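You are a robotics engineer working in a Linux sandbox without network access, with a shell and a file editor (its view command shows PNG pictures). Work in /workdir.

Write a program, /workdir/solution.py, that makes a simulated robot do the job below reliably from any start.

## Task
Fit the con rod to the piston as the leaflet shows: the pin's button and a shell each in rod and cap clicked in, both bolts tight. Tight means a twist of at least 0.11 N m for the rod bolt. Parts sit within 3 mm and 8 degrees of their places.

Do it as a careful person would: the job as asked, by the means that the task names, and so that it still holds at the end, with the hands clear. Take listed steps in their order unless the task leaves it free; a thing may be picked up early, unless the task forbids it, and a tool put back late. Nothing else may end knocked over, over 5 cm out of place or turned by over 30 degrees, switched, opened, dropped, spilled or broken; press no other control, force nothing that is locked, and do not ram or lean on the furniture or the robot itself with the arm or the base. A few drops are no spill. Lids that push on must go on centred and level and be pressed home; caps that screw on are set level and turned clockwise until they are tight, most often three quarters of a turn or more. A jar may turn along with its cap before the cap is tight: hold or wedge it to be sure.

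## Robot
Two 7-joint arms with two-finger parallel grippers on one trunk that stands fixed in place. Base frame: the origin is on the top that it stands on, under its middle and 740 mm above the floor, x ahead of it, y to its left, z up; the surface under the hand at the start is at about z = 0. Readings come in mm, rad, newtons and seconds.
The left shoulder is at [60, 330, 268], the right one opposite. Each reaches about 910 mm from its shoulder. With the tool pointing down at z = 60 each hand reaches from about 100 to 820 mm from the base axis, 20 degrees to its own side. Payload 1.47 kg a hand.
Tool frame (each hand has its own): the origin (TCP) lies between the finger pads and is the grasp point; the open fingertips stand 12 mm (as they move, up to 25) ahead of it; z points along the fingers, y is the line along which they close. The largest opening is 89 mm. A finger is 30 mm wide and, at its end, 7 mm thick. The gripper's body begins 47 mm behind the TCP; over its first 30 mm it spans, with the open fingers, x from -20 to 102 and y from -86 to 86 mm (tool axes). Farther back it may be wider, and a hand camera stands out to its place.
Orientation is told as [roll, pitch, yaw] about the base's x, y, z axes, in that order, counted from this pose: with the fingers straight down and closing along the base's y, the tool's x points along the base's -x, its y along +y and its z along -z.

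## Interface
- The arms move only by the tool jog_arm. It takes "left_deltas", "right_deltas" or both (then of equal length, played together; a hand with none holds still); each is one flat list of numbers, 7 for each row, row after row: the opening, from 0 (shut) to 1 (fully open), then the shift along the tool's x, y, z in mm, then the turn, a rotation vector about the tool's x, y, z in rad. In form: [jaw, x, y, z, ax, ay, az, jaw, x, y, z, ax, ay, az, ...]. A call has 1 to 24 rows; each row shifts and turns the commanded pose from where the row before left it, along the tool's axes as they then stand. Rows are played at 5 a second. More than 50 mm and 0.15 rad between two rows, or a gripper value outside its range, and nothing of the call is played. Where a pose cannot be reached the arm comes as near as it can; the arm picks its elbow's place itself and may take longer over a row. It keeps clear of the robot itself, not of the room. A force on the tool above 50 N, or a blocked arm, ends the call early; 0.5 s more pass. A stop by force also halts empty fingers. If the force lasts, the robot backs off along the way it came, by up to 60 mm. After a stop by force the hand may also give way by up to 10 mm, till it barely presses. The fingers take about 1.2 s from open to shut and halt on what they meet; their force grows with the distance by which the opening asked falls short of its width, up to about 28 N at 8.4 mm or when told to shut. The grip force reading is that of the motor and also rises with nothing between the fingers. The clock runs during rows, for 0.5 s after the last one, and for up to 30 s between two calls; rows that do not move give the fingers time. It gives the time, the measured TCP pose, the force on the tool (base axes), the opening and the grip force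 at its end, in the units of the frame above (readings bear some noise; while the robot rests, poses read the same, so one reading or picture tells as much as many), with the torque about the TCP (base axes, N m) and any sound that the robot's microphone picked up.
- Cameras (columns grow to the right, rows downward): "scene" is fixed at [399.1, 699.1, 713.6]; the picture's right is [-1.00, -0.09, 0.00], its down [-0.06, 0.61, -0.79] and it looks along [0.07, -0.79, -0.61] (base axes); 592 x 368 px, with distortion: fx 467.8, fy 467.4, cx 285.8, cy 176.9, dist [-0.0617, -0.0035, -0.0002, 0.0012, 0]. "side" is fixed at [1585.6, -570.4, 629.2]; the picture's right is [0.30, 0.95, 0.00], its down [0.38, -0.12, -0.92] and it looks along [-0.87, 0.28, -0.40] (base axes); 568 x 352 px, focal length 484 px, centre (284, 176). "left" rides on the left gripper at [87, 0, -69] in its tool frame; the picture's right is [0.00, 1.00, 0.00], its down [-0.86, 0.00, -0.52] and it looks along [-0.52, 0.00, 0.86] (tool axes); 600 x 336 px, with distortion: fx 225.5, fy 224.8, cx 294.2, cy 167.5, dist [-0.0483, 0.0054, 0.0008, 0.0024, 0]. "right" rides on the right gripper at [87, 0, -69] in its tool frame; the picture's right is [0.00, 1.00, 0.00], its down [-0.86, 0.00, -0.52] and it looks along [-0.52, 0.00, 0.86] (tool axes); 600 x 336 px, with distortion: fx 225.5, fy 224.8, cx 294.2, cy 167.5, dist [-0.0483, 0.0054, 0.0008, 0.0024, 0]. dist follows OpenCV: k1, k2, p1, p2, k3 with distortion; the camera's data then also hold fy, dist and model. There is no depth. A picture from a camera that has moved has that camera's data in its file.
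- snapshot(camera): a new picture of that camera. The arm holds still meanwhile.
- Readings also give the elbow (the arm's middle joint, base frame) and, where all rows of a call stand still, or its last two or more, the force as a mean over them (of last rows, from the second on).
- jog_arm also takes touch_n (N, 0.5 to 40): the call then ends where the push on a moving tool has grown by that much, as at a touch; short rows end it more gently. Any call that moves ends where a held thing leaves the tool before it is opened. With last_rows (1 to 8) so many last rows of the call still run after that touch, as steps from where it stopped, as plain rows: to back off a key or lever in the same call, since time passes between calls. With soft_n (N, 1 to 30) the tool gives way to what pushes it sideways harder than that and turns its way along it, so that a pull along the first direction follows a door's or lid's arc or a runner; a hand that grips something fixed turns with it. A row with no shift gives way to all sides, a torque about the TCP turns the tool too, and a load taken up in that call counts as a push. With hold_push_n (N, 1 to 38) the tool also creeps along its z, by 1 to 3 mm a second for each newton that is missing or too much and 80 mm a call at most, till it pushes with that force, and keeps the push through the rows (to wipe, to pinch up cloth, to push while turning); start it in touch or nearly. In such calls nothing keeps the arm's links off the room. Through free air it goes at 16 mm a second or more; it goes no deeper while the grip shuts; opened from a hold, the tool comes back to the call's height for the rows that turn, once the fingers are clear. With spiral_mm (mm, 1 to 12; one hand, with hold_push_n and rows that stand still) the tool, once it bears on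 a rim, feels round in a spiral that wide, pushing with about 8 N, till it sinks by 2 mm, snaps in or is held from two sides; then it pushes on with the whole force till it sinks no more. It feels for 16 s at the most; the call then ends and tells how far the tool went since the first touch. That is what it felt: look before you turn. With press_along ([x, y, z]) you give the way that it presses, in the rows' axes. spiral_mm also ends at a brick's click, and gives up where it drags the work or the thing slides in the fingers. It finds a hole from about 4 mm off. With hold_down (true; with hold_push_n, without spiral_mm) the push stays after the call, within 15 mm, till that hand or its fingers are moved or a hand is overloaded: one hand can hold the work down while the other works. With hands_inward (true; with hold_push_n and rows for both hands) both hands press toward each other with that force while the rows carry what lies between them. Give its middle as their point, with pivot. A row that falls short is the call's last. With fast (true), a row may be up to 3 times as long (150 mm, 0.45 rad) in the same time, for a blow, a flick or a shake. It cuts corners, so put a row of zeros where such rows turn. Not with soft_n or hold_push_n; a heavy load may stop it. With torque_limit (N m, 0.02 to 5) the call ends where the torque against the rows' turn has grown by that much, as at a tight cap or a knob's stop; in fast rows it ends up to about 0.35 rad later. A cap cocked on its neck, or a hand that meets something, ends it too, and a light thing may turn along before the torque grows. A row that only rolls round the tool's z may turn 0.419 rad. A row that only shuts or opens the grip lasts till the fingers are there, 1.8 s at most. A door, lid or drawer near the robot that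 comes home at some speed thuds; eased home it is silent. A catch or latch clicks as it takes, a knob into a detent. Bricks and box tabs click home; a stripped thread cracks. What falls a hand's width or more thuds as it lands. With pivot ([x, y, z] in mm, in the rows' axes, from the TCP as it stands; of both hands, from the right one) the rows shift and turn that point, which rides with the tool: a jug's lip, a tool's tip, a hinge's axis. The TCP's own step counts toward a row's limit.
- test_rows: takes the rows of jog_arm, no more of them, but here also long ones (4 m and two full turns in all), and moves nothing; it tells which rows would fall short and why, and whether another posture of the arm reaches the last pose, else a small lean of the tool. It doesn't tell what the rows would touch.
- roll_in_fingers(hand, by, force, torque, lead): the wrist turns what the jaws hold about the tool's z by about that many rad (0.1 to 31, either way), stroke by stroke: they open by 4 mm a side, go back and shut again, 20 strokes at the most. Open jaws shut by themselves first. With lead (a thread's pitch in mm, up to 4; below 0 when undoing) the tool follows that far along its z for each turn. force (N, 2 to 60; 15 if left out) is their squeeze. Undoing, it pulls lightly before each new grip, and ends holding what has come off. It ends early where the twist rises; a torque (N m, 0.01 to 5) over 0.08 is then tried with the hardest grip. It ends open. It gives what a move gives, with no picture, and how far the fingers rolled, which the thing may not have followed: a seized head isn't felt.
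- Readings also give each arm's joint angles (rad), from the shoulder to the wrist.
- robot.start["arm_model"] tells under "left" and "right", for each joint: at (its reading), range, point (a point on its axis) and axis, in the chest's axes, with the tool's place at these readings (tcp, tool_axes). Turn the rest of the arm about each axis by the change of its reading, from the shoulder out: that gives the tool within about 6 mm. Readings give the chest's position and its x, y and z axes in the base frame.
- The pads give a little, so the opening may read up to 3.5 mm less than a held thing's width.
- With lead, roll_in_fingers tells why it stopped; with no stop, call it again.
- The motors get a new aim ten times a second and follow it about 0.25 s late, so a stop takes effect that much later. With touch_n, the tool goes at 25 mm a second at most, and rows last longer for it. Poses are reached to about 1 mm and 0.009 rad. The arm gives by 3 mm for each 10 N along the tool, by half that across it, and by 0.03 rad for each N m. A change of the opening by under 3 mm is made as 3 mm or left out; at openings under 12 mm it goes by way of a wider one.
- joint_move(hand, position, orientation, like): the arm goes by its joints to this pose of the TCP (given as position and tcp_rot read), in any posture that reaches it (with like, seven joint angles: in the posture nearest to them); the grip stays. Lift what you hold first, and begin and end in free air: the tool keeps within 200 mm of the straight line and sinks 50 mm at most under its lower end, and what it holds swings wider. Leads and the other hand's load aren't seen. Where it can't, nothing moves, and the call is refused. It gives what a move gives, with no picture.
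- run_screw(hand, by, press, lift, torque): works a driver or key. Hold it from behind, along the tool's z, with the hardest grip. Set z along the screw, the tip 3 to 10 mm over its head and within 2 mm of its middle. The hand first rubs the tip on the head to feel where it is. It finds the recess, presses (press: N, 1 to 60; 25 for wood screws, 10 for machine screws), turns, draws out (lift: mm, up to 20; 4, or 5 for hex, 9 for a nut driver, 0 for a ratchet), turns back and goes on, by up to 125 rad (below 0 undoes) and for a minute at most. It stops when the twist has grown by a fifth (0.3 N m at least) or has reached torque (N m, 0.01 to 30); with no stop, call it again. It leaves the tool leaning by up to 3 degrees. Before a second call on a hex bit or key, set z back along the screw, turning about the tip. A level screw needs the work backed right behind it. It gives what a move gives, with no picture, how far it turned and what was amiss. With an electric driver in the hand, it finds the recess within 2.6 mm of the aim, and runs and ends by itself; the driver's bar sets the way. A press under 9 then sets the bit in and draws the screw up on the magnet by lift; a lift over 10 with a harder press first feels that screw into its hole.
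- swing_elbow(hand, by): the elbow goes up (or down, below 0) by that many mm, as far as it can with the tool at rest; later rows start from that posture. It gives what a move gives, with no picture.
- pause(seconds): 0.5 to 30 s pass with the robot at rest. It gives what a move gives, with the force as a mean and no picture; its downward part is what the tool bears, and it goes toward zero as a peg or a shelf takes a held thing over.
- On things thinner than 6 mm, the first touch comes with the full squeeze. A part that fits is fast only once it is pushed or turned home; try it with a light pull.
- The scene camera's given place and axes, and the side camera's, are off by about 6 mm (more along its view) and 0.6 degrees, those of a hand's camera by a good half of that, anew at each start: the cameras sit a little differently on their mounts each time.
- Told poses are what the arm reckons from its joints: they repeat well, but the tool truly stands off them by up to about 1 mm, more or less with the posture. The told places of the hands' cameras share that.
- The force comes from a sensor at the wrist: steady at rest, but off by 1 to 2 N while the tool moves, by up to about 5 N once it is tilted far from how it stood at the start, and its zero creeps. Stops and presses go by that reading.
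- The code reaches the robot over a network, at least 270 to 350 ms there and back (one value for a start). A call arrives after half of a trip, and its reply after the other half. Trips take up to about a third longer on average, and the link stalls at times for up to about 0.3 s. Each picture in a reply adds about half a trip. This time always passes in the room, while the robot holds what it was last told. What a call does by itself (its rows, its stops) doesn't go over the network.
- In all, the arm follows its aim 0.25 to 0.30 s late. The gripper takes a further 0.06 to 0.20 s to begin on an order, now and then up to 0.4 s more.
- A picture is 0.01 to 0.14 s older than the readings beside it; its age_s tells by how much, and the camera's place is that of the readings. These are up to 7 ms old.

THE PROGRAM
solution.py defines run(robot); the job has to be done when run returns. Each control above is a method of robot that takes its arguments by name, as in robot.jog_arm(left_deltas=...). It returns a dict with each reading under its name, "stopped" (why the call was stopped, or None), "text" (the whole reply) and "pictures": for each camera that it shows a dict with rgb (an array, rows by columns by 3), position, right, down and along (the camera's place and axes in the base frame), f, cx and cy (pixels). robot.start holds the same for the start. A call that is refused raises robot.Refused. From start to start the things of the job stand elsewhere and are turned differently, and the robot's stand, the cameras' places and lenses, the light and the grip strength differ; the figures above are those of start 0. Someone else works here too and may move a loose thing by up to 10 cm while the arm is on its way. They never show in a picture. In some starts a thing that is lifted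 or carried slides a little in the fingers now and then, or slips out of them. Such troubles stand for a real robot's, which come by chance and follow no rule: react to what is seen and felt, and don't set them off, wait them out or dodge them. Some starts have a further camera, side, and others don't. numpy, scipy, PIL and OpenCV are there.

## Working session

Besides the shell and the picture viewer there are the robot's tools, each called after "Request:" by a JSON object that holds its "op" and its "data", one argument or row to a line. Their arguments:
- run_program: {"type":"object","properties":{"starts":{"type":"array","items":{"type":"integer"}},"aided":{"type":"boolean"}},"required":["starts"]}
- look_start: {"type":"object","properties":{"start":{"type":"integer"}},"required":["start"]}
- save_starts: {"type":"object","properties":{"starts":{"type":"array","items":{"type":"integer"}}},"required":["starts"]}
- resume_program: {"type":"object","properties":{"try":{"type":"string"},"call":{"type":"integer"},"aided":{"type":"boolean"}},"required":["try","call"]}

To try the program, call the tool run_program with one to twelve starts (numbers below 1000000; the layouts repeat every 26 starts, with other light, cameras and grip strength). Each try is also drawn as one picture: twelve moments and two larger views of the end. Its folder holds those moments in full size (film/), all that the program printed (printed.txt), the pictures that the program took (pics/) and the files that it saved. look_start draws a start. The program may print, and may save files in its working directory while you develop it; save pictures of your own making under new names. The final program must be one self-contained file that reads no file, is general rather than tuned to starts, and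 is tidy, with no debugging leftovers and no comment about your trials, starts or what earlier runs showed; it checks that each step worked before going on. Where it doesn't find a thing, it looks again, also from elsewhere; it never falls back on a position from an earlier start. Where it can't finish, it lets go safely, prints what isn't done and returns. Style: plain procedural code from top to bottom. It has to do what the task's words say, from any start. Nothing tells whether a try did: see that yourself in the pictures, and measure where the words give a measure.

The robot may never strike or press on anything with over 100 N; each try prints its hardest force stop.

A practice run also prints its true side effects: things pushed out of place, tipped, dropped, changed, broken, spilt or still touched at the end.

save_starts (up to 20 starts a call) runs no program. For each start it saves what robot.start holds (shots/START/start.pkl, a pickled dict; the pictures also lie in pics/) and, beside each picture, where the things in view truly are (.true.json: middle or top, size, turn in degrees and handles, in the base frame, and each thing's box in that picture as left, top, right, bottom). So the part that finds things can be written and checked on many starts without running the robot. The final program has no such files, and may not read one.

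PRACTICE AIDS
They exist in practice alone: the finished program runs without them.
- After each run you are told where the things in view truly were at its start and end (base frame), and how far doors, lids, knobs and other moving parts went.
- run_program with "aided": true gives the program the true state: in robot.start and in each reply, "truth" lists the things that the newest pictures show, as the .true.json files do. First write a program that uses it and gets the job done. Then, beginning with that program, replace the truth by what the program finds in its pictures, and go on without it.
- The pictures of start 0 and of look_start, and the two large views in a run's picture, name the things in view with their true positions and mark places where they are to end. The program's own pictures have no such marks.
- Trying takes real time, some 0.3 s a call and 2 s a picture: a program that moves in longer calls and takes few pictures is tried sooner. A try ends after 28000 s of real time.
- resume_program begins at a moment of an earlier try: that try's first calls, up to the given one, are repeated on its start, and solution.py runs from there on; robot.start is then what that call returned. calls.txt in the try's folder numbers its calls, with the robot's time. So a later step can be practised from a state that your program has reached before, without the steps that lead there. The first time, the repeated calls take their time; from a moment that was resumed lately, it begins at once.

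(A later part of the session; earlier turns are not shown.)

```bash
cd /workdir; cat src/10_kin.py src/20_world.py
```

```text
import numpy as np
import cv2
from scipy.spatial.transform import Rotation
from scipy.spatial.distance import cdist
from scipy import ndimage

# ----------------------------------------------------------------------------------------------
# Geometry helpers. Poses are 4 x 4 matrices, lengths are in mm.
# ----------------------------------------------------------------------------------------------
EX, EY, EZ = np.eye(3)
DOWN = np.diag([-1.0, 1.0, -1.0])
HANDS = ("left", "right")
OTHER = {"left": "right", "right": "left"}
rad = np.radians
norm = np.linalg.norm


def unit(v):
    v = np.asarray(v, float)
    return v / np.maximum(norm(v, axis=-1, keepdims=True), 1e-12)


def rot(vector):
    return Rotation.from_rotvec(np.asarray(vector, float)).as_matrix()


def rotvec(R):
    return Rotation.from_matrix(R).as_rotvec()


def frame(p=(0, 0, 0), R=None):
    T = np.eye(4)
    T[:3, 3] = p
    if R is not None:
        T[:3, :3] = R
    return T


def shift(x=0.0, y=0.0, z=0.0):
    return frame((x, y, z))


def turn(axis, angle):
    return frame(R=rot(unit(axis) * angle))


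def inv(T):
    return frame(-T[:3, :3].T @ T[:3, 3], T[:3, :3].T)


def apply(T, points):
    return np.asarray(points, float) @ T[:3, :3].T + T[:3, 3]


def moved(T, offset):
    return frame(T[:3, 3] + offset, T[:3, :3])


def axes(z, y):
    """The rotation with this z axis whose y axis lies nearest to y."""
    z = unit(z)
    x = unit(np.cross(y, z))
    return np.stack([x, np.cross(z, x), z], axis=1)


def heading(angle):
    return np.array([np.cos(angle), np.sin(angle), 0.0])


def gap_between(A, B):
    return norm(A[:3, 3] - B[:3, 3]), norm(rotvec(A[:3, :3].T @ B[:3, :3]))


def blend(A, B, s):
    R = A[:3, :3] @ rot(s * rotvec(A[:3, :3].T @ B[:3, :3]))
    return frame((1 - s) * A[:3, 3] + s * B[:3, 3], R)


# ----------------------------------------------------------------------------------------------
# Arm kinematics. Joint vectors are in the right arm's sense; MIRROR converts the left arm's.
# ----------------------------------------------------------------------------------------------
MIRROR = {"left": np.array([-1.0, 1, -1, 1, -1, 1, -1]), "right": np.ones(7)}
SHOULDER = {"left": np.array([60.0, 330, 268]), "right": np.array([60.0, -330, 268])}
UPPER_ARM = np.array([52.5, 0, 293.0])
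FOREARM = np.array([-77.5, 0, 342.5])
WRIST = np.array([-76.0, 0, 246.8])
FLANGE_TO_TOOL = np.diag([-1.0, -1.0, 1.0])
Q_LOW = np.array([-3.054, -2.024, -3.054, -0.052, -3.054, -1.658, -3.054])
Q_HIGH = np.array([3.054, 2.059, 3.054, 3.159, 3.054, 3.106, 3.054])


def about(axis, angles):
    """Rotations about y (axis 1) or z (axis 2) for an array of angles."""
    c, s = np.cos(angles), np.sin(angles)
    R = np.zeros(np.shape(angles) + (3, 3))
    i, j = (2, 0) if axis == 1 else (0, 1)
    R[..., axis, axis] = 1
    R[..., i, i] = R[..., j, j] = c
    R[..., i, j], R[..., j, i] = -s, s
    return R


def links(hand, q):
    """Rotations and origins of the seven links for joint vectors q (n x 7); the last is the tool."""
    R, Rs = np.eye(3), []
    for i, axis in enumerate((2, 1, 2, 1, 2, 1, 2)):
        R = R @ about(axis, q[:, i])
        Rs.append(R)
    Rs[6] = Rs[6] @ FLANGE_TO_TOOL
    shoulder = np.broadcast_to(SHOULDER[hand], (len(q), 3))
    elbow = shoulder + Rs[2] @ UPPER_ARM
    wrist = elbow + Rs[3] @ FOREARM
    return Rs, [shoulder, shoulder, shoulder, elbow, wrist, wrist, wrist + Rs[5] @ WRIST]


def tool_pose(hand, q):
    Rs, ps = links(hand, np.asarray(q)[None])
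    return frame(ps[6][0], Rs[6][0])


def postures(hand, T, count=48):
    """All joint vectors that reach the tool pose T, sampled over the last joint."""
    q7 = np.linspace(Q_LOW[6] + 0.05, Q_HIGH[6] - 0.05, count)
    R6 = T[:3, :3] @ FLANGE_TO_TOOL @ about(2, -q7)
    reach = T[:3, 3] - R6 @ WRIST - SHOULDER[hand]
    a, b = norm(UPPER_ARM), norm(FOREARM)
    bend = (norm(reach, axis=1) ** 2 - a * a - b * b) / (2 * a * b)
    straight = np.arctan2(UPPER_ARM[0], UPPER_ARM[2]) - np.arctan2(FOREARM[0], FOREARM[2])
    q4 = straight + np.arccos(np.clip(bend, -1, 1))
    local = unit(UPPER_ARM + about(1, q4) @ FOREARM)
    lean = q4 - np.arctan2(local[:, 0], local[:, 2])
    w, y6 = unit(reach), R6[:, :, 1]
    along = np.sum(w * y6, axis=1)
    e1 = unit(y6 - along[:, None] * w)
    c = -along / np.tan(lean) / np.sqrt(np.maximum(1 - along ** 2, 1e-12))
    valid = (np.abs(bend) < 1) & (np.abs(c) < 1)
    found = []
    for side in (1, -1):
        n = c[:, None] * e1 + side * np.sqrt(np.maximum(1 - c * c, 0))[:, None] * np.cross(w, e1)
        R3 = np.stack([n, np.cross(w, n), w], axis=2) @ about(1, lean - q4)
        R56 = np.swapaxes(R3 @ about(1, q4), 1, 2) @ R6
        q5 = np.arctan2(-R56[:, 0, 1], R56[:, 1, 1])
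        q6 = np.arctan2(-R56[:, 2, 0], R56[:, 2, 2])
        for s in (1, -1):
            q1 = np.arctan2(s * R3[:, 1, 2], s * R3[:, 0, 2])
            q2 = s * np.arccos(np.clip(R3[:, 2, 2], -1, 1))
            q3 = np.arctan2(s * R3[:, 2, 1], -s * R3[:, 2, 0])
            found.append(np.stack([q1, q2, q3, q4, q5, q6, q7], axis=1)[valid])
    q = np.concatenate(found)
    return q[joint_room(q) > 0.03]


def joint_room(q):
    return np.minimum(q - Q_LOW, Q_HIGH - q).min(axis=-1)


def follow(hand, q, T):
    """Where the joints q (n x 7) go when the tool is led to a nearby pose T by the least motion."""
    for _ in range(3):
        Rs, ps = links(hand, q)
        spin = np.stack([Rs[i][:, :, a] for i, a in enumerate((2, 1, 2, 1, 2, 1, 2))], axis=1)
        arm = ps[6][:, None] - np.stack(ps, axis=1)
        J = np.swapaxes(np.concatenate([np.cross(spin, arm) / 300, spin], axis=2), 1, 2)
        twist = 0.5 * np.cross(Rs[6], T[:3, :3][None], axis=1).sum(axis=2)
        error = np.concatenate([(T[:3, 3] - ps[6]) / 300, twist], axis=1)
        step = np.linalg.solve(J @ np.swapaxes(J, 1, 2) + 1e-4 * np.eye(6), error[:, :, None])
        q = q + (np.swapaxes(J, 1, 2) @ step)[:, :, 0]
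    return q, norm(error, axis=1) < 0.004


# ----------------------------------------------------------------------------------------------
# What the arms must keep clear of. An obstacle is an upright rounded box: (pose, half size, radius).
# ----------------------------------------------------------------------------------------------
S = {}  # everything that is known about the robot and the bench during a run


def block(T, low, high):
    low, high = np.array(low, float), np.array(high, float)
    return T @ frame((low + high) / 2), np.abs(high - low) / 2, 0.0


def drum(T, radius, low, high):
    return T @ shift(z=(low + high) / 2), np.array([0, 0, (high - low) / 2]), float(radius)


BASE, MAST = np.eye(4), shift(-8, 0, 100) @ turn(EY, rad(-13))
FEET = {hand: frame(SHOULDER[hand] * [1, 1, 0]) for hand in HANDS}
ROBOT = {"mast": [drum(BASE, 50, 0, 46), drum(BASE, 36, 46, 84), block(turn(EY, rad(-7)), (-82, -25, 83), (84, 25, 99)),
                  drum(MAST, 22, 0, 900), block(MAST, (-60, -90, 640), (70, 90, 900))],
         **{hand + " pedestal": [drum(foot, 65, 0, 14), drum(foot, 47, 0, 215), block(foot, (-95, -15, 20), (0, 15, 60))]
            for hand, foot in FEET.items()}}
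# The room round its fixed parts that the robot does not let its arms enter.
KEEP_OUT = [block(BASE, (-60, -56, 0), (56, 56, 66)), drum(MAST, 42, 0, 900), block(MAST, (-85, -115, 615), (95, 115, 900))]
KEEP_OUT += [drum(foot, *size) for foot in FEET.values() for size in ((79, 0, 95), (71, 95, 215))]


def bench_obstacles(F):
    """The fixture and what is fixed to the bench with it; F is the fixture's pose."""
    posts = [block(F, (-96, -57, 0), (96, 57, 11))] + [drum(F @ shift(s * 82, t * 43), 7, 0, 18) for s in (-1, 1) for t in (-1, 1)]
    for s in (-1, 1):
        posts += [block(F, (s * 56.5, -16, 0), (s * 71, 16, 171)), block(F, (s * 29.5, -16, 163), (s * 60, 16, 171)),
                  block(F, (s * 34, -16, 171), (s * 72, 16, 185))]
    posts += [drum(F, 50, 0, 22), drum(F, 42, 0, 34), block(F, (-42, -32, 0), (-25, 32, 78)), block(F, (25, -32, 0), (42, 32, 78))]
    piston = [block(F, (-30, -33, 0), (30, 33, 72))]
    holders = [block(F, (164, -94, 0), (196, -66, 21)), block(F, (180, 36, 0), (320, 64, 3)),
               drum(F @ shift(198, 50), 10, 0, 18), drum(F @ shift(250, 50), 9, 0, 36), drum(F @ shift(302, 50), 9, 0, 36),
               block(F, (-432, 32, 0), (-277, 48, 14))]
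    return {"posts": posts, "piston": piston, "holders": holders, "wall": [block(F, (-1500, 535, -10), (1500, 700, 1500)), block(F, (-1500, 515, 500), (1500, 700, 1500))],
            "cartons": [block(F, (355, 360, 0), (900, 535, 75))]}


def distances(points, obstacles):
    """Signed distance from each point (... x 3) to the nearest of the obstacles."""
    flat = points.reshape(-1, 3).astype(np.float32)
    nearest = np.full(len(flat), 200.0, np.float32)
    low, high = flat.min(axis=0), flat.max(axis=0)
    for T, half, radius in obstacles:
        span = np.abs(T[:3, :3]) @ (half + [radius, radius, 0]) + 110
        if np.any(T[:3, 3] - span > high) or np.any(T[:3, 3] + span < low):
            continue
        x, y, z = np.abs(T[:3, :3].T.astype(np.float32) @ (flat - T[:3, 3].astype(np.float32)).T) - half[:, None].astype(np.float32)
        side = np.hypot(np.maximum(x, 0), np.maximum(y, 0)) + np.minimum(np.maximum(x, y), 0) - radius
        nearest = np.minimum(nearest, np.hypot(np.maximum(side, 0), np.maximum(z, 0)) + np.minimum(np.maximum(side, z), 0))
    return nearest.reshape(points.shape[:-1])


def obstacles(skip=()):
    return [solid for name, solids in S["obstacles"].items() if name not in skip for solid in solids]


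def tip(gap):
    """How far the fingertips stand ahead of the TCP at this opening."""
    return -30 + np.sqrt(55.0 ** 2 - (gap / 2 - 8.9) ** 2)


def gripper_balls(gap):
    """Balls (x, y, z, radius) in the tool frame that cover the gripper and its camera."""
    y, z = gap / 2, tip(gap)
    elbow = np.array([np.interp(gap, (0, 24, 89), (39, 49, 73)), np.interp(gap, (0, 24, 89), (-45, -50, -68))])
    joint = np.array([y + 11, z - 46])
    balls = []
    for s in (-1, 1):
        balls += [(x, s * (y + 3.2), z - d, 3.2) for x in (-12, -4, 4, 12) for d in (3, 10, 18, 26, 35)]
        balls += [(x, s * (y + 8), z - d, 4) for x in (-6, 6) for d in (14, 23, 32)]
        balls += [(x, s * joint[0], joint[1], 8) for x in (-8, 8)]
        balls += [(0, s * p[0], p[1], 10) for p in (elbow, (2 * elbow + joint) / 3, (elbow + 2 * joint) / 3)]
        balls += [(x, s * 38, -60, 17) for x in (-5, 15)] + [(4, s * 27, -88, 31), (2, s * 18, -122, 37)]
        balls += [(-44, s * 9, d, 16) for d in (-92, -112)] + [(x, s * 7, d, 15) for x, d in ((88, -88), (96, -79))]
    balls += [(5, s * 12, -70, 26) for s in (-1, 1)]
    return np.array(balls + [(48, 0, -114, 10), (66, 0, -102, 10), (0, 0, -160, 41)], float)


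# Balls that cover the right arm: the link that each rides on, its place there, and its radius.
ARM_BALLS = np.array([(0, 0, 0, -10, 54), (0, 0, 75, 0, 57), (1, 0, 78, 55, 54), (1, 0, 70, 105, 56), (1, 0, 5, 135, 56), (2, 8, 0, 215, 52),
                      (3, 0, 22, 0, 56), (3, 0, -25, 0, 57), (3, 0, -68, 0, 55), (3, -36, -68, 45, 55), (3, -66, -56, 82, 53),
                      (3, -72, 0, 88, 54), (3, -77, 0, 150, 47), (4, 0, 0, -142, 46), (4, 0, -42, -100, 42), (4, 0, -57, -52, 42),
                      (5, 0, -52, 0, 46), (5, 0, 22, 0, 48), (5, -40, 0, 5, 46), (5, -76, 0, 0, 44), (5, -76, 0, 45, 41)], float)
LINK = ARM_BALLS[:, 0]
HAND_BALLS = np.array([(0, s * y, z, r) for s in (-1, 1) for y, z, r in ((22, 0, 24), (32, -60, 33), (20, -110, 39))]
                      + [(0, 0, -160, 41), (-42, 0, -102, 24), (92, 0, -83, 24)], float)


def arm_balls(hand, q):
    """Centres of the balls that cover the arm at joint vectors q, and the tool's rotations and places."""
    Rs, ps = links(hand, q)
    side = np.array([1, MIRROR[hand][0], 1])
    return np.stack([ps[int(b[0])] + Rs[int(b[0])] @ (b[1:4] * side) for b in ARM_BALLS], axis=1), Rs[6], ps[6]


def whole_arm(hand):
    """Balls that cover an arm as it stands, with its gripper and what that holds."""
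    centres, R, p = arm_balls(hand, joints(hand)[None])
    tool = tool_balls(hand)
    return np.concatenate([np.c_[centres[0], ARM_BALLS[:, 4]], np.c_[tool[:, :3] @ R[0].T + p[0], tool[:, 3]]])


def tool_balls(hand):
    """A coarse cover of the gripper as it is, with its load."""
    balls = gripper_balls(reading(hand, "finger_gap"))
    fingers = [(0, s * (reading(hand, "finger_gap") / 2 + 4), z, 19) for s in (-1, 1) for z in (12, -12)]
    return np.concatenate([balls[balls[:, 3] >= 10], fingers, S["held"][hand]["balls"] if hand in S["held"] else np.zeros((0, 4))])


def apart(centres, radii, balls):
    """Least gap between sets of balls (n x m x 3, m) and other balls (k x 4), for each of the n sets."""
    gaps = cdist(centres.reshape(-1, 3), balls[:, :3]) - balls[:, 3]
    return (gaps.min(axis=1).reshape(centres.shape[:2]) - radii).min(axis=1)


def arm_room(hand, q, other=None):
    """Clearance of the links at joint vectors q from the bench, the rest of the robot and each other."""
    centres, R, p = arm_balls(hand, q)
    radii = ARM_BALLS[:, 4]
    room = np.minimum(distances(centres, obstacles([hand + " pedestal"])), centres[:, :, 2]) - radii
    room[:, LINK == 0] += 30
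    allowed = (distances(centres[:, LINK > 1], KEEP_OUT) - radii[LINK > 1]).min(axis=1)
    centres = np.concatenate([centres, p[:, None] + HAND_BALLS[:, :3] @ np.swapaxes(R, 1, 2)], axis=1)
    radii, link = np.r_[radii, HAND_BALLS[:, 3]], np.r_[LINK, [7] * len(HAND_BALLS)]
    outer, inner = np.nonzero(link[:, None] - link >= 3)
    folded = (norm(centres[:, outer] - centres[:, inner], axis=2) - radii[outer] - radii[inner]).min(axis=1) - 10
    room = np.minimum(np.minimum(room.min(axis=1), allowed), folded)
    return room if other is None else np.minimum(room, apart(centres, radii, other) - 12)


def tool_room(poses, balls, skip=(), other=None):
    """Clearance of balls that ride on the tool at these poses: from obstacles, and from the bench top."""
    poses = np.asarray(poses)
    centres = poses[:, None, :3, 3] + balls[:, :3] @ np.swapaxes(poses[:, :3, :3], 1, 2)
    room = (distances(centres, obstacles(skip)) - balls[:, 3]).min(axis=1)
    if other is not None:
        room = np.minimum(room, apart(centres, balls[:, 3], other))
    return room, (centres[:, :, 2] - balls[:, 3]).min(axis=1)


def allowed_room(poses, balls):
    """Clearance of balls that ride on the tool at these poses from the room that the robot keeps them out of."""
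    return (distances(poses[:, None, :3, 3] + balls[:, :3] @ np.swapaxes(poses[:, :3, :3], 1, 2), KEEP_OUT) - balls[:, 3]).min(axis=1)


def reading(hand, name):
    return S["reply"][hand + "_" + name]


def joints(hand):
    return np.array(reading(hand, "joint angles")) * MIRROR[hand]
```

```bash
cd /workdir; cat src/30_motion.py
```

```text
# ----------------------------------------------------------------------------------------------
# Moving the arms
# ----------------------------------------------------------------------------------------------
FULL_GAP = 89.0
RANDOM = np.random.default_rng(0)


class Trouble(Exception):
    """A step did not work and has to be looked at again."""


class Hopeless(Exception):
    """A step cannot be done."""


def pose(hand):
    return frame(reading(hand, "position"), Rotation.from_euler("xyz", reading(hand, "tcp_rot")).as_matrix() @ DOWN)


def force(hand):
    return np.array(reading(hand, "contact_force"))


def call(name, **given):
    S["reply"] = getattr(S["robot"], name)(**given)
    S["heard"] += [line for line in S["reply"]["text"].splitlines() if line.startswith("heard")]
    for hand, held in list(S["held"].items()):
        if reading(hand, "finger_gap") < held["width"] - 7:
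            del S["held"][hand]
            S["aim"][hand] = pose(hand)
            lose(held["kind"], apply(pose(hand) @ held["part"], MIDDLE[held["kind"]]))
            rest(1.0)
            raise Trouble(f"the {held['kind']} has left the fingers")
    return S["reply"]


def lose(kind, place):
    """Notes that a part has to be looked for around a place, lying any way."""
    S["dropped"].add(kind)
    S["last seen"][kind] = place


def rest(seconds=0.5):
    call("pause", seconds=seconds)


def commanded(hand):
    """The pose that the hand was last told, or the measured one if a stop has changed that."""
    aim, now = S["aim"][hand], pose(hand)
    off, askew = gap_between(aim, now)
    return frame(aim[:3, 3] if off < 1.0 else now[:3, 3], aim[:3, :3] if askew < 0.011 else now[:3, :3])


def rows_between(hand, A, B, step, twist=0.12):
    distance, angle = gap_between(A, B)
    count = max(1, int(np.ceil(max(distance / step, angle / twist))))
    stations = [blend(A, B, s) for s in np.linspace(0, 1, count + 1)]
    steps = [inv(a) @ b for a, b in zip(stations, stations[1:])]
    return [np.r_[S["jaw"][hand], D[:3, 3], rotvec(D[:3, :3])] for D in steps]


def play(hand, rows, **options):
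    """Plays rows and tells why they stopped, or None."""
    for first in range(0, len(rows), 24):
        stopped = call("jog_arm", **{hand + "_deltas": np.ravel(rows[first:first + 24]).tolist()}, **options)["stopped"]
        if stopped:
            S["aim"][hand] = pose(hand)
            return stopped
    return None


def line(hand, *poses, step=20.0, **options):
    """Leads the tool straight through the poses and tells why it stopped, or None."""
    path = [commanded(hand), *poses]
    S["aim"][hand] = poses[-1]
    return play(hand, [row for A, B in zip(path, path[1:]) for row in rows_between(hand, A, B, step)], **options)


def glide(hand, *poses, step=20.0, **options):
    """A straight move through free air, which has to arrive."""
    stopped = line(hand, *poses, step=step, **options)
    if not stopped and gap_between(pose(hand), poses[-1])[0] > 1.5:
        stopped = line(hand, poses[-1], step=step, **options)
    if stopped or gap_between(pose(hand), poses[-1])[0] > 4:
        raise Trouble(f"the {hand} hand did not arrive ({stopped})")


def settle(hand, T, point=(0, 0, 0)):
    """Trims the hand's place until a point that rides on it stands where the pose T puts it."""
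    for _ in range(2):
        error = apply(T, point) - apply(pose(hand), point)
        if not 0.35 < norm(error) < 4:
            return
        play(hand, [np.r_[S["jaw"][hand], error @ T[:3, :3], 0, 0, 0]])


def set_gap(hand, gap):
    """Drives the fingers to an opening and gives the opening that they came to."""
    S["jaw"][hand] = float(np.clip(gap / FULL_GAP, 0, 1))
    play(hand, [np.r_[S["jaw"][hand], np.zeros(6)]] * 2)
    return reading(hand, "finger_gap")


def dense(poses, step, twist):
    found = [poses[0]]
    for A, B in zip(poses, poses[1:]):
        distance, angle = gap_between(A, B)
        count = max(1, int(np.ceil(max(distance / step, angle / twist))))
        found += [blend(A, B, s) for s in np.linspace(0, 1, count + 1)[1:]]
    return found


def travel(q, goal):
    """A measure of the joints' way from postures to a goal."""
    return np.abs(q - goal) @ [1, 1, 1, 1, 0.7, 0.8, 0.3]


def course(hand, poses, start=None, other=None, toward=None):
    """Costs and postures at the first pose from which the arm can lead the tool through all of them, best first.

    Ways with a part in the hand count most: the way here if it has one, or the way on toward a posture.
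    From a given start, the arm may use up some of its margins."""
    other = S["parked"][OTHER[hand]] if other is None else other
    first = q = postures(hand, poses[0], 72) if start is None else start[None]
    cost = np.zeros(len(q))
    for T in dense(poses, 45, 0.25):
        if not len(q):
            break
        q, arrived = follow(hand, q, T)
        room, free = arm_room(hand, q, other), joint_room(q)
        strain = (2 * np.maximum(1 - room / 40, 0) ** 2 + 2 * np.maximum(1 - free / 0.45, 0) ** 2
                  + 3 * np.maximum(1.0 - q[:, 3], 0) + 3 * np.maximum(0.35 - np.abs(np.sin(q[:, 5])), 0)
                  + np.maximum(450 - links(hand, q)[1][3][:, 2], 0) / 120 + np.maximum(np.abs(q[:, [0, 2]]) - 1.6, 0).sum(axis=1))
        good = arrived & (room > 0) & (free > 0.1) if start is None else arrived & (room > -12) & (free > 0.02)
        first, q, cost = first[good], q[good], np.maximum(cost, strain)[good]
    cost += (0.15 if hand in S["held"] else 0.04) * travel(first, joints(hand)) + (0 if toward is None else 0.15 * travel(first, toward))
    cost += max((SHOULDER[hand][1] - poses[0][1, 3]) / SHOULDER[hand][1] - 1, 0)
    order = np.argsort(cost)
    return cost[order], first[order]


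def joint_path(hand, goal, leeway):
    """Joint vectors that lead from where the arm stands to the goal with room to spare, or None.

    The tool rises by no more than the leeway above the higher end, and keeps well over the bench if that is small."""
    other, balls = whole_arm(OTHER[hand]), tool_balls(hand)

    def rooms(q):
        Rs, ps = links(hand, q)
        poses = np.tile(np.eye(4), (len(q), 1, 1))
        poses[:, :3, :3], poses[:, :3, 3] = Rs[6], ps[6]
        room, height = tool_room(poses, balls, other=other)
        ease = np.minimum(100 * joint_room(q), (ps[3][:, 2] - 360) / 3)
        return np.c_[arm_room(hand, q, other), ease, allowed_room(poses, balls) + 12], np.minimum(room, height - S["unknown height"]), ps[6]

    ends = np.array([joints(hand), goal])
    arm_ends, tool_ends, places = rooms(ends)
    edge = min(apply(inv(S["F"]), places)[:, 1].min() - 25, -100 - leeway / 2)

    def reach(a, b):
        """The share of the way from a to b that is free."""
        shares = np.linspace(0, 1, int(np.abs(b - a).max() / 0.035) + 2)
        q = a + shares[:, None] * (b - a)
        arm, tool, place = rooms(q)
        away = np.abs(q[:, None] - ends)[..., None]
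        least = np.minimum(arm_ends + 100 * away[:, :, :4].max(axis=2), np.maximum(arm_ends, 0) + 15 * away.max(axis=2))
        bad = np.any(arm < np.minimum(least.min(axis=1) - 1, 22), axis=1)
        bad |= tool < np.minimum((tool_ends - 2 + 0.2 * cdist(place, places)).min(axis=1), 35)
        bad |= (place[:, 2] > places[:, 2].max() + leeway) | (apply(inv(S["F"]), place)[:, 1] < edge)
        return shares[max(bad.argmax() - 3, 0)] if bad.any() else 1.0

    trees = [[[q]] for q in ends]
    for tree in trees:
        for _ in range(4):
            q = tree[-1][-1]
            raised, arrived = follow(hand, q[None], moved(tool_pose(hand, q), 60 * EZ))
            if arrived[0] and joint_room(raised[0]) > 0.03 and reach(q, raised[0]) == 1:
                tree.append(tree[-1] + [raised[0]])
    path = next((a + b[::-1] for a in trees[0] for b in trees[1] if reach(a[-1], b[-1]) == 1), None)
    for attempt in range(500):
        if path:
            break
        aim = ends[0] + RANDOM.uniform() * (ends[1] - ends[0]) + RANDOM.normal(size=7) * (0.5 + attempt / 200)
        aim, grown = np.clip(aim, Q_LOW + 0.25, Q_HIGH - 0.25), {}
        for side in (attempt % 2, 1 - attempt % 2):
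            branch = min(trees[side], key=lambda b: norm(b[-1] - aim))
            share = reach(branch[-1], aim)
            if share == 0:
                break
            aim = branch[-1] + share * (aim - branch[-1])
            grown[side] = branch + [aim]
            trees[side].append(grown[side])
        if len(grown) == 2 and share == 1:
            path = grown[0] + grown[1][-2::-1]
    short = path and [path[0]]
    while path and len(path) > 1:
        path = path[next(i for i in range(len(path) - 1, 0, -1) if i == 1 or reach(path[0], path[i]) == 1):]
        short.append(path[0])
    return lowered(hand, short, reach) if short and hand in S["held"] else short


def lowered(hand, path, reach):
    """A path with its middle brought down to the level of its lower end where that is free, so that a part is carried low."""
    nodes = [path[0]]
    for a, b in zip(path, path[1:]):
        nodes += list(np.linspace(a, b, int(gap_between(tool_pose(hand, a), tool_pose(hand, b))[0] / 170) + 2)[1:])
    level = min(tool_pose(hand, q)[2, 3] for q in (path[0], path[-1]))
    for i in list(range(1, len(nodes) - 1)) * 5:
        T = tool_pose(hand, nodes[i])
        q, arrived = follow(hand, nodes[i][None], moved(T, -40 * EZ))
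        if T[2, 3] > level + 25 and arrived[0] and reach(nodes[i - 1], q[0]) == 1 and reach(q[0], nodes[i + 1]) == 1:
            nodes[i] = q[0]
    return nodes


def euler(T):
    R = T[:3, :3] @ DOWN
    yaw = np.arctan2(R[1, 0], R[0, 0])
    R = rot(-yaw * EZ) @ R
    return [float(a) for a in (np.arctan2(-R[1, 2], R[1, 1]), np.arctan2(-R[2, 0], R[0, 0]), yaw)]


def joint_move(hand, q):
    S["aim"][hand] = T = tool_pose(hand, q)
    return call("joint_move", hand=hand, position=T[:3, 3].tolist(), orientation=euler(T), like=(q * MIRROR[hand]).tolist())["stopped"]


def swing(hand, a, b):
    """One straight stretch in joint space, in pieces that the robot takes as they are. An arm that is stopped backs off."""
    if np.max(np.abs(b - a) * [1, 1, 1, 1, 1, 1, 0.5]) < 0.7:
        try:
            stopped = joint_move(hand, b)
            if stopped:
                joint_move(hand, a)
                raise Trouble(f"the {hand} arm was stopped on its way ({stopped})")
            return norm(np.subtract(*arm_balls(hand, np.array([joints(hand), b]))[0]), axis=1).max() < 50 and np.abs(joints(hand) - b).max() < 0.6
        except S["robot"].Refused:
            if np.abs(b - a).max() < 0.12:
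                return False
    return swing(hand, a, (a + b) / 2) and swing(hand, (a + b) / 2, b)


def go(hand, choices):
    """Takes the arm through free air to the first of these postures that it finds a way to."""
    for leeway in (130, 260, 2000) if hand in S["held"] else (2000,):
        for goal in choices[:12:3]:
            path = joint_path(hand, goal, leeway)
            if path and all(swing(hand, a, b) for a, b in zip(path, path[1:]) if np.abs(b - a).max() > 0.004):
                return
    raise Trouble(f"the {hand} arm found no way")


def arm_cover(hand, q):
    """Balls that cover an arm and its open gripper in a posture."""
    centres, R, p = arm_balls(hand, q[None])
    tool = np.array([(0, s * 45, -25, 50) for s in (-1, 1)] + [(0, 0, -110, 65), (90, 0, -83, 28)], float)
    return np.concatenate([np.c_[centres[0], ARM_BALLS[:, 4]], np.c_[tool[:, :3] @ R[0].T + p[0], tool[:, 3]]])


def choose_parking():
    """For each arm a posture in which it keeps out of the other's way."""
    S["parked"] = {hand: arm_cover(hand, joints(hand))[:2] for hand in HANDS}
    S["parking"] = {}
    busy = np.array([S["F"][:2, 3], (300, 0)])
    for hand in HANDS:
        found = []
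        for angle in rad(np.arange(-150, 151, 30)):
            T = frame(SHOULDER[hand] + 260 * heading(angle) + 170 * EZ, rot(angle * EZ) @ DOWN)
            if tool_room([T], gripper_balls(FULL_GAP))[0][0] > 30:
                cost, q = course(hand, [T])
                found += [(c + 4 * np.exp(-cdist(arm_cover(hand, p)[5:, :2], busy) / 250).mean(axis=0).sum(), p) for c, p in zip(cost[:8], q)]
        S["parking"][hand] = np.array([p for _, p in sorted(found, key=lambda entry: entry[0])])
    S["parked"] = {hand: arm_cover(hand, S["parking"][hand][0]) for hand in HANDS}


def park(hand):
    if np.abs(joints(hand) - S["parking"][hand][0]).max() > 0.3:
        go(hand, S["parking"][hand])


def take_up(option):
    """Brings a hand to the first pose of an option, with the other arm out of the way."""
    hand = option["hand"]
    if OTHER[hand] not in S["held"]:
        park(OTHER[hand])
    go(hand, option["postures"])
    return hand
```

```bash
cd /workdir; cat src/58_grasp.py; 
```

```text
# ----------------------------------------------------------------------------------------------
# Choosing a hand and a hold
# ----------------------------------------------------------------------------------------------
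def holds(point, closing, lead, depth, width, tilts, fits=True, cost=0.0, margin=8.0):
    """Ways to hold a part: dicts with its pose in the tool frame, and whether it can be fitted from there.

    The fingers close along `closing` on `width`, and come at `point` along `lead`, tilted about the closing
    axis. Their foremost edge or corner ends `depth` beyond that point. All this is in the part's frame.
    The tilts come in the order of preference."""
    found = []
    for rank, tilt in enumerate(tilts):
        for side in SIDES:
            R = axes(rot(closing * rad(tilt)) @ lead, side * closing)
            way = lead @ R
            share = np.clip(way[0] / 0.35, -1, 1)
            corner = np.array([13 * share, 0, tip(width) - 2])
            ahead = 2 + 13 * abs(way[0]) * (1 - abs(share))
            tool = frame(np.asarray(point) + lead * (depth - ahead) - R @ corner, R)
            found.append({"part": inv(tool), "pad": corner - 5 * EZ, "width": width, "open": min(width + 2 * margin, FULL_GAP),
                          "fits": fits, "cost": cost + 0.25 * rank})
    return found


def fingertips(point, tilts=(0,), closing=EX):
    """Ways to set shut fingers on a point of a part."""
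    return holds(point, closing, -EZ, 0, 0, tilts, margin=0)


def spins(count):
    return [turn(EZ, a) for a in np.arange(count) * 2 * np.pi / count]


def rolled(found, angles):
    """The same holds further round a ring."""
    return [{**hold, "part": hold["part"] @ turn(EY, rad(angle)), "cost": hold["cost"] + abs(angle) / 20} for angle in angles for hold in found]


SHELL_HOLDS = (rolled(holds((0, 0, -25.1), EY, -EZ, -2.5, 22, (0,)), (0, 18, -18))
               + holds((0, 0, 0), EX, -EZ, 12, 50, (0, 20), False, 0.3) + holds((0, -12, 0), EX, -EZ, 20, 50, (45,), False, 0.5)
               + holds((0, -5, 0), EX, EZ, -1.5, 50, (-60,), False, 0.5))
CAP_HOLDS = (rolled(holds((0, 0, 32.5), EY, -EZ, 12, 24, (0,)), (0, 15, -15)) + holds((32, 0, 0), EY, EZ, 16, 24, (0,), False)
             + holds((27, 0, 0), EY, EZ, 20, 24, (25, -25, 45, -45), False, 0.3) + holds((BOLT_SPAN + 2, 0, 17), EZ, EY, 9, 34, (0, 30, -30), False, 1))
HOLDS = {"rod": holds((0, 0, -78), EX, EY, 9.5, 26.5, (-30, -42, -18, -7), margin=5) + holds((0, 0, -55), EX, EY, 9.5, 29, (10, 28), False),
         "pin": holds((0, 4, 31.3), EX, -EZ, 15, 23.8, (65, 78, 50, 90)),
         "button": holds((0, 0, 20), EX, -EZ, 6.8, 23.8, (45, 58, 32, 75, 90)) + holds((0, 0, 0), EX, EZ, 8, 11, (0, 25), False)
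         + holds((0, 0, 20), EX, -EZ, 8, 23.8, (0,), False),
         "dowel": holds((0, 0, 8), EX, -EZ, 6.5, 12, (0,)) + holds((0, -4, 8), EX, -EZ, 8.3, 12, (22,), cost=0.7)
         + holds((0, 0, 14), EX, -EY, 4.5, 12, (0,), cost=1) + holds((0, 0, 0), EX, -EY, 4.5, 12, (0, 40), False)
         + holds((0, 0, 0), EZ, -EY, 4.5, 16, (0, 40), False),
         "copper shell": SHELL_HOLDS, "bright shell": SHELL_HOLDS, "cap": CAP_HOLDS, "lined cap": CAP_HOLDS,
         "bolt": holds((0, 0, 7), EX, -EY, 6, 16, (35, 22, 48, 10)) + holds((0, 0, 0), EX, -EY, 6, 16, (-15, -35), False)}
SPINS = {kind: spins(12 if kind in ("pin", "button", "dowel", "bolt") else 2) for kind in HOLDS}
SAME = {kind: SPINS[kind] + [UPSIDE_DOWN @ G for G in SPINS[kind] if kind in ("pin", "dowel")] for kind in HOLDS}

ASSEMBLY = ("piston", "rod", "lined cap")  # what the fingers may touch at a seat

# The way of each part into its seat, in the seat's frame: from where it is aimed to where it is let go.
SHELL_WAY = [shift(z=38), shift(z=2.7)]
WAYS = {"rod": [shift(0, -90, 45), shift(z=45), shift()], "pin": [shift(z=70), shift(z=21)], "button": [shift(z=20), shift(z=0.5)],
        "dowel": [shift(z=20), shift()], "copper shell": SHELL_WAY, "bright shell": SHELL_WAY, "lined cap": [shift(z=24), shift()],
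        "bolt": [shift(z=58), shift(z=21)]}


def cover_balls(kind, X):
    """Balls that cover a part at the pose X."""
    cells, member = np.unique(np.round((POINTS[kind] - MIDDLE[kind]) / 18), axis=0, return_inverse=True)
    groups = [apply(X, POINTS[kind][member.ravel() == i]) for i in range(len(cells))]
    return np.array([[*group.mean(axis=0), norm(group - group.mean(axis=0), axis=1).max()] for group in groups])


def passage(poses, gaps, skip):
    """A cost for leading the gripper through the poses with these openings; infinite if it does not fit.

    The fingers may touch the obstacles that are named in skip."""
    stations = np.array(dense(poses, 12, 0.1))
    balls = np.concatenate([gripper_balls(gap) for gap in gaps])
    fingers = balls[:, 3] < 5
    near, low = tool_room(stations, balls[fingers], skip)
    if near.min() < 0.5 or low.min() < 0.8:
        return np.inf
    wide = min(np.min(tool_room(stations, balls[~fingers])), allowed_room(stations, balls).min() + 1.5)
    return 1.5 * max(1 - near.min() / 6, 0) ** 2 + 2.5 * max(1 - wide / 18, 0) ** 2 if wide > 1.5 else np.inf


def cheapest(options, hands=HANDS, toward=None):
    """The best of options (dicts with poses and a cost) with the hand for it and its postures, or None.

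    The more often a step has failed, the more chance has a say, so that it is not tried the same way again."""
    best = None
    options = [{**option, "cost": option["cost"] + RANDOM.uniform(0, 0.6 * max(S["failures"] - 1, 0))} for option in options]
    for option in sorted(options, key=lambda o: o["cost"]):
        if option["cost"] + 0.3 >= (best["cost"] if best else np.inf):
            break
        for hand in hands:
            cost, q = course(hand, option["poses"], toward=toward)
            if len(q) and (not best or option["cost"] + cost[0] < best["cost"]):
                best = {**option, "cost": option["cost"] + cost[0], "postures": q, "hand": hand}
    return best


def pick_options(part, hold):
    """Ways to take a part from the bench with a hold: the poses for a first look, for a second one and for the grasp."""
    found = []
    for G in SAME[part["kind"]]:
        grasp = part["T"] @ G @ inv(hold["part"])
        too_low = max(1.5 - tool_room([grasp], gripper_balls(hold["width"])[:20])[1][0], 0)
        if grasp[2, 2] > -0.45 or abs(grasp[2, 1]) > 0.55 or too_low > min(hold["width"] / 4, 6):
            continue
        grasp = moved(grasp, too_low * EZ)
        for back, opening, extra in ((EZ, hold["open"], 0), (-grasp[:3, 2], hold["open"], 0.3), (EZ, hold["width"] + 7, 1)):
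            poses = [moved(grasp, 50 * back + 60 * EZ), moved(grasp, 50 * back), grasp]
            cost = passage(poses, (opening, hold["width"]), [part["name"]])
            if cost < np.inf:
                found.append({"poses": poses, "hold": hold, "open": opening, "T": part["T"] @ G, "cost": cost + extra + 3 * abs(grasp[2, 1])})
            if cost < 0.5:
                break
    return found


def place_options(seat, turns, way, hold, touched=()):
    """Ways to lead what a hold has along its way into a seat: a pose further out, the poses of that way, and the retreat."""
    found, skip = [], [*ASSEMBLY, *touched] + [part["name"] for part in S["loose"] if gap_between(part["T"], seat)[0] < 5]
    for G in turns:
        poses = [seat @ G @ station @ inv(hold["part"]) for station in way]
        if poses[0][2, 2] > 0.1:
            continue
        leave = poses[-1] @ shift(z=-55)
        cost = passage([poses[-1], leave], [hold["open"]], skip)
        for first in (moved(poses[0], 55 * EZ), poses[0] @ shift(z=-55)) if cost < np.inf else ():
            more = passage([first, *poses], [hold["width"]], skip)
            if more < np.inf:
                found.append({"poses": [first, *poses, leave], "hold": hold, "turn": G, "cost": max(cost, more)})
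            if more < 0.5:
                break
    return found


def swaps(kind, giving):
    """The holds that the other hand can take while one has a part: (cost, number of the hold, its pose in the first tool's frame)."""
    own = np.concatenate([gripper_balls(gap) for gap in (giving["width"], giving["width"] + 8)])
    found = []
    for number, hold in enumerate(HOLDS[kind] if kind in ("pin", "button", "lined cap") else []):
        balls = np.concatenate([gripper_balls(gap) for gap in (hold["width"], hold["open"])])
        poses = np.array([giving["part"] @ G @ inv(hold["part"]) for G in SAME[kind]])
        poses = poses[poses[:, 2, 2] < 0.3]
        if len(poses):
            centres = poses[:, None, :3, 3] + balls[:, :3] @ np.swapaxes(poses[:, :3, :3], 1, 2)
            room = np.min([apart(centres - back * poses[:, None, :3, 2], balls[:, 3], own) for back in (0, 12)], axis=0)
            found += [(4 + 2 * max(1 - r / 8, 0) ** 2 + 0.5 * (1 + T[2, 2]), number, T) for r, T in zip(room, poses) if r > 1.0]
    return found


def seat_options(kind, seat, hold, gone):
    """Ways to lead a part into its seat with a hold, once the loose parts of some kinds are gone."""
    loose = S["loose"]
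    set_loose([part for part in loose if part["kind"] not in gone])
    found = place_options(seat, SPINS[kind], WAYS[kind], hold) if hold["fits"] else []
    set_loose(loose)
    return found


def free_way(kind, seat):
    """The best way into a seat with any hold, were no loose parts about; its cost is infinite if there is none."""
    options = [{**option, "cost": option["cost"] + hold["cost"]} for hold in HOLDS[kind] for option in seat_options(kind, seat, hold, HOLDS)]
    return cheapest(options) or {"cost": np.inf}


def prospects(kind, seat):
    """For each hand and hold, what it would cost to get a part from there into its seat, with two handovers at most,
    and the posture for that if it needs none."""
    found = {}
    for number, hold in enumerate(HOLDS[kind]):
        options = seat_options(kind, seat, hold, [kind])
        for hand in HANDS:
            best = cheapest(options, [hand])
            found[hand, number] = (best["cost"] + hold["cost"], best["postures"][0]) if best else (np.inf, None)
    offers = [swaps(kind, hold) for hold in HOLDS[kind]]
    for _ in range(2):
        found = {(hand, number): min([found[hand, number]] + [(HOLDS[kind][number]["cost"] + cost + found[OTHER[hand], other][0], None)
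                                                              for cost, other, _ in offers[number]], key=lambda entry: entry[0])
                 for hand, number in found}
    return found


def plan_pick(part, onward):
    """The best way to take a part, given the prospects from there on."""
    best, options = None, {}
    for (hand, number), (later, toward) in sorted(onward.items(), key=lambda entry: entry[1][0]):
        if later + 0.5 >= (best["cost"] if best else np.inf):
            break
        if number not in options:
            options[number] = pick_options(part, HOLDS[part["kind"]][number])
        option = cheapest(options[number], [hand], toward)
        if option and (not best or option["cost"] + later < best["cost"]):
            best = {**option, "cost": option["cost"] + later, "later": later}
    return best
```

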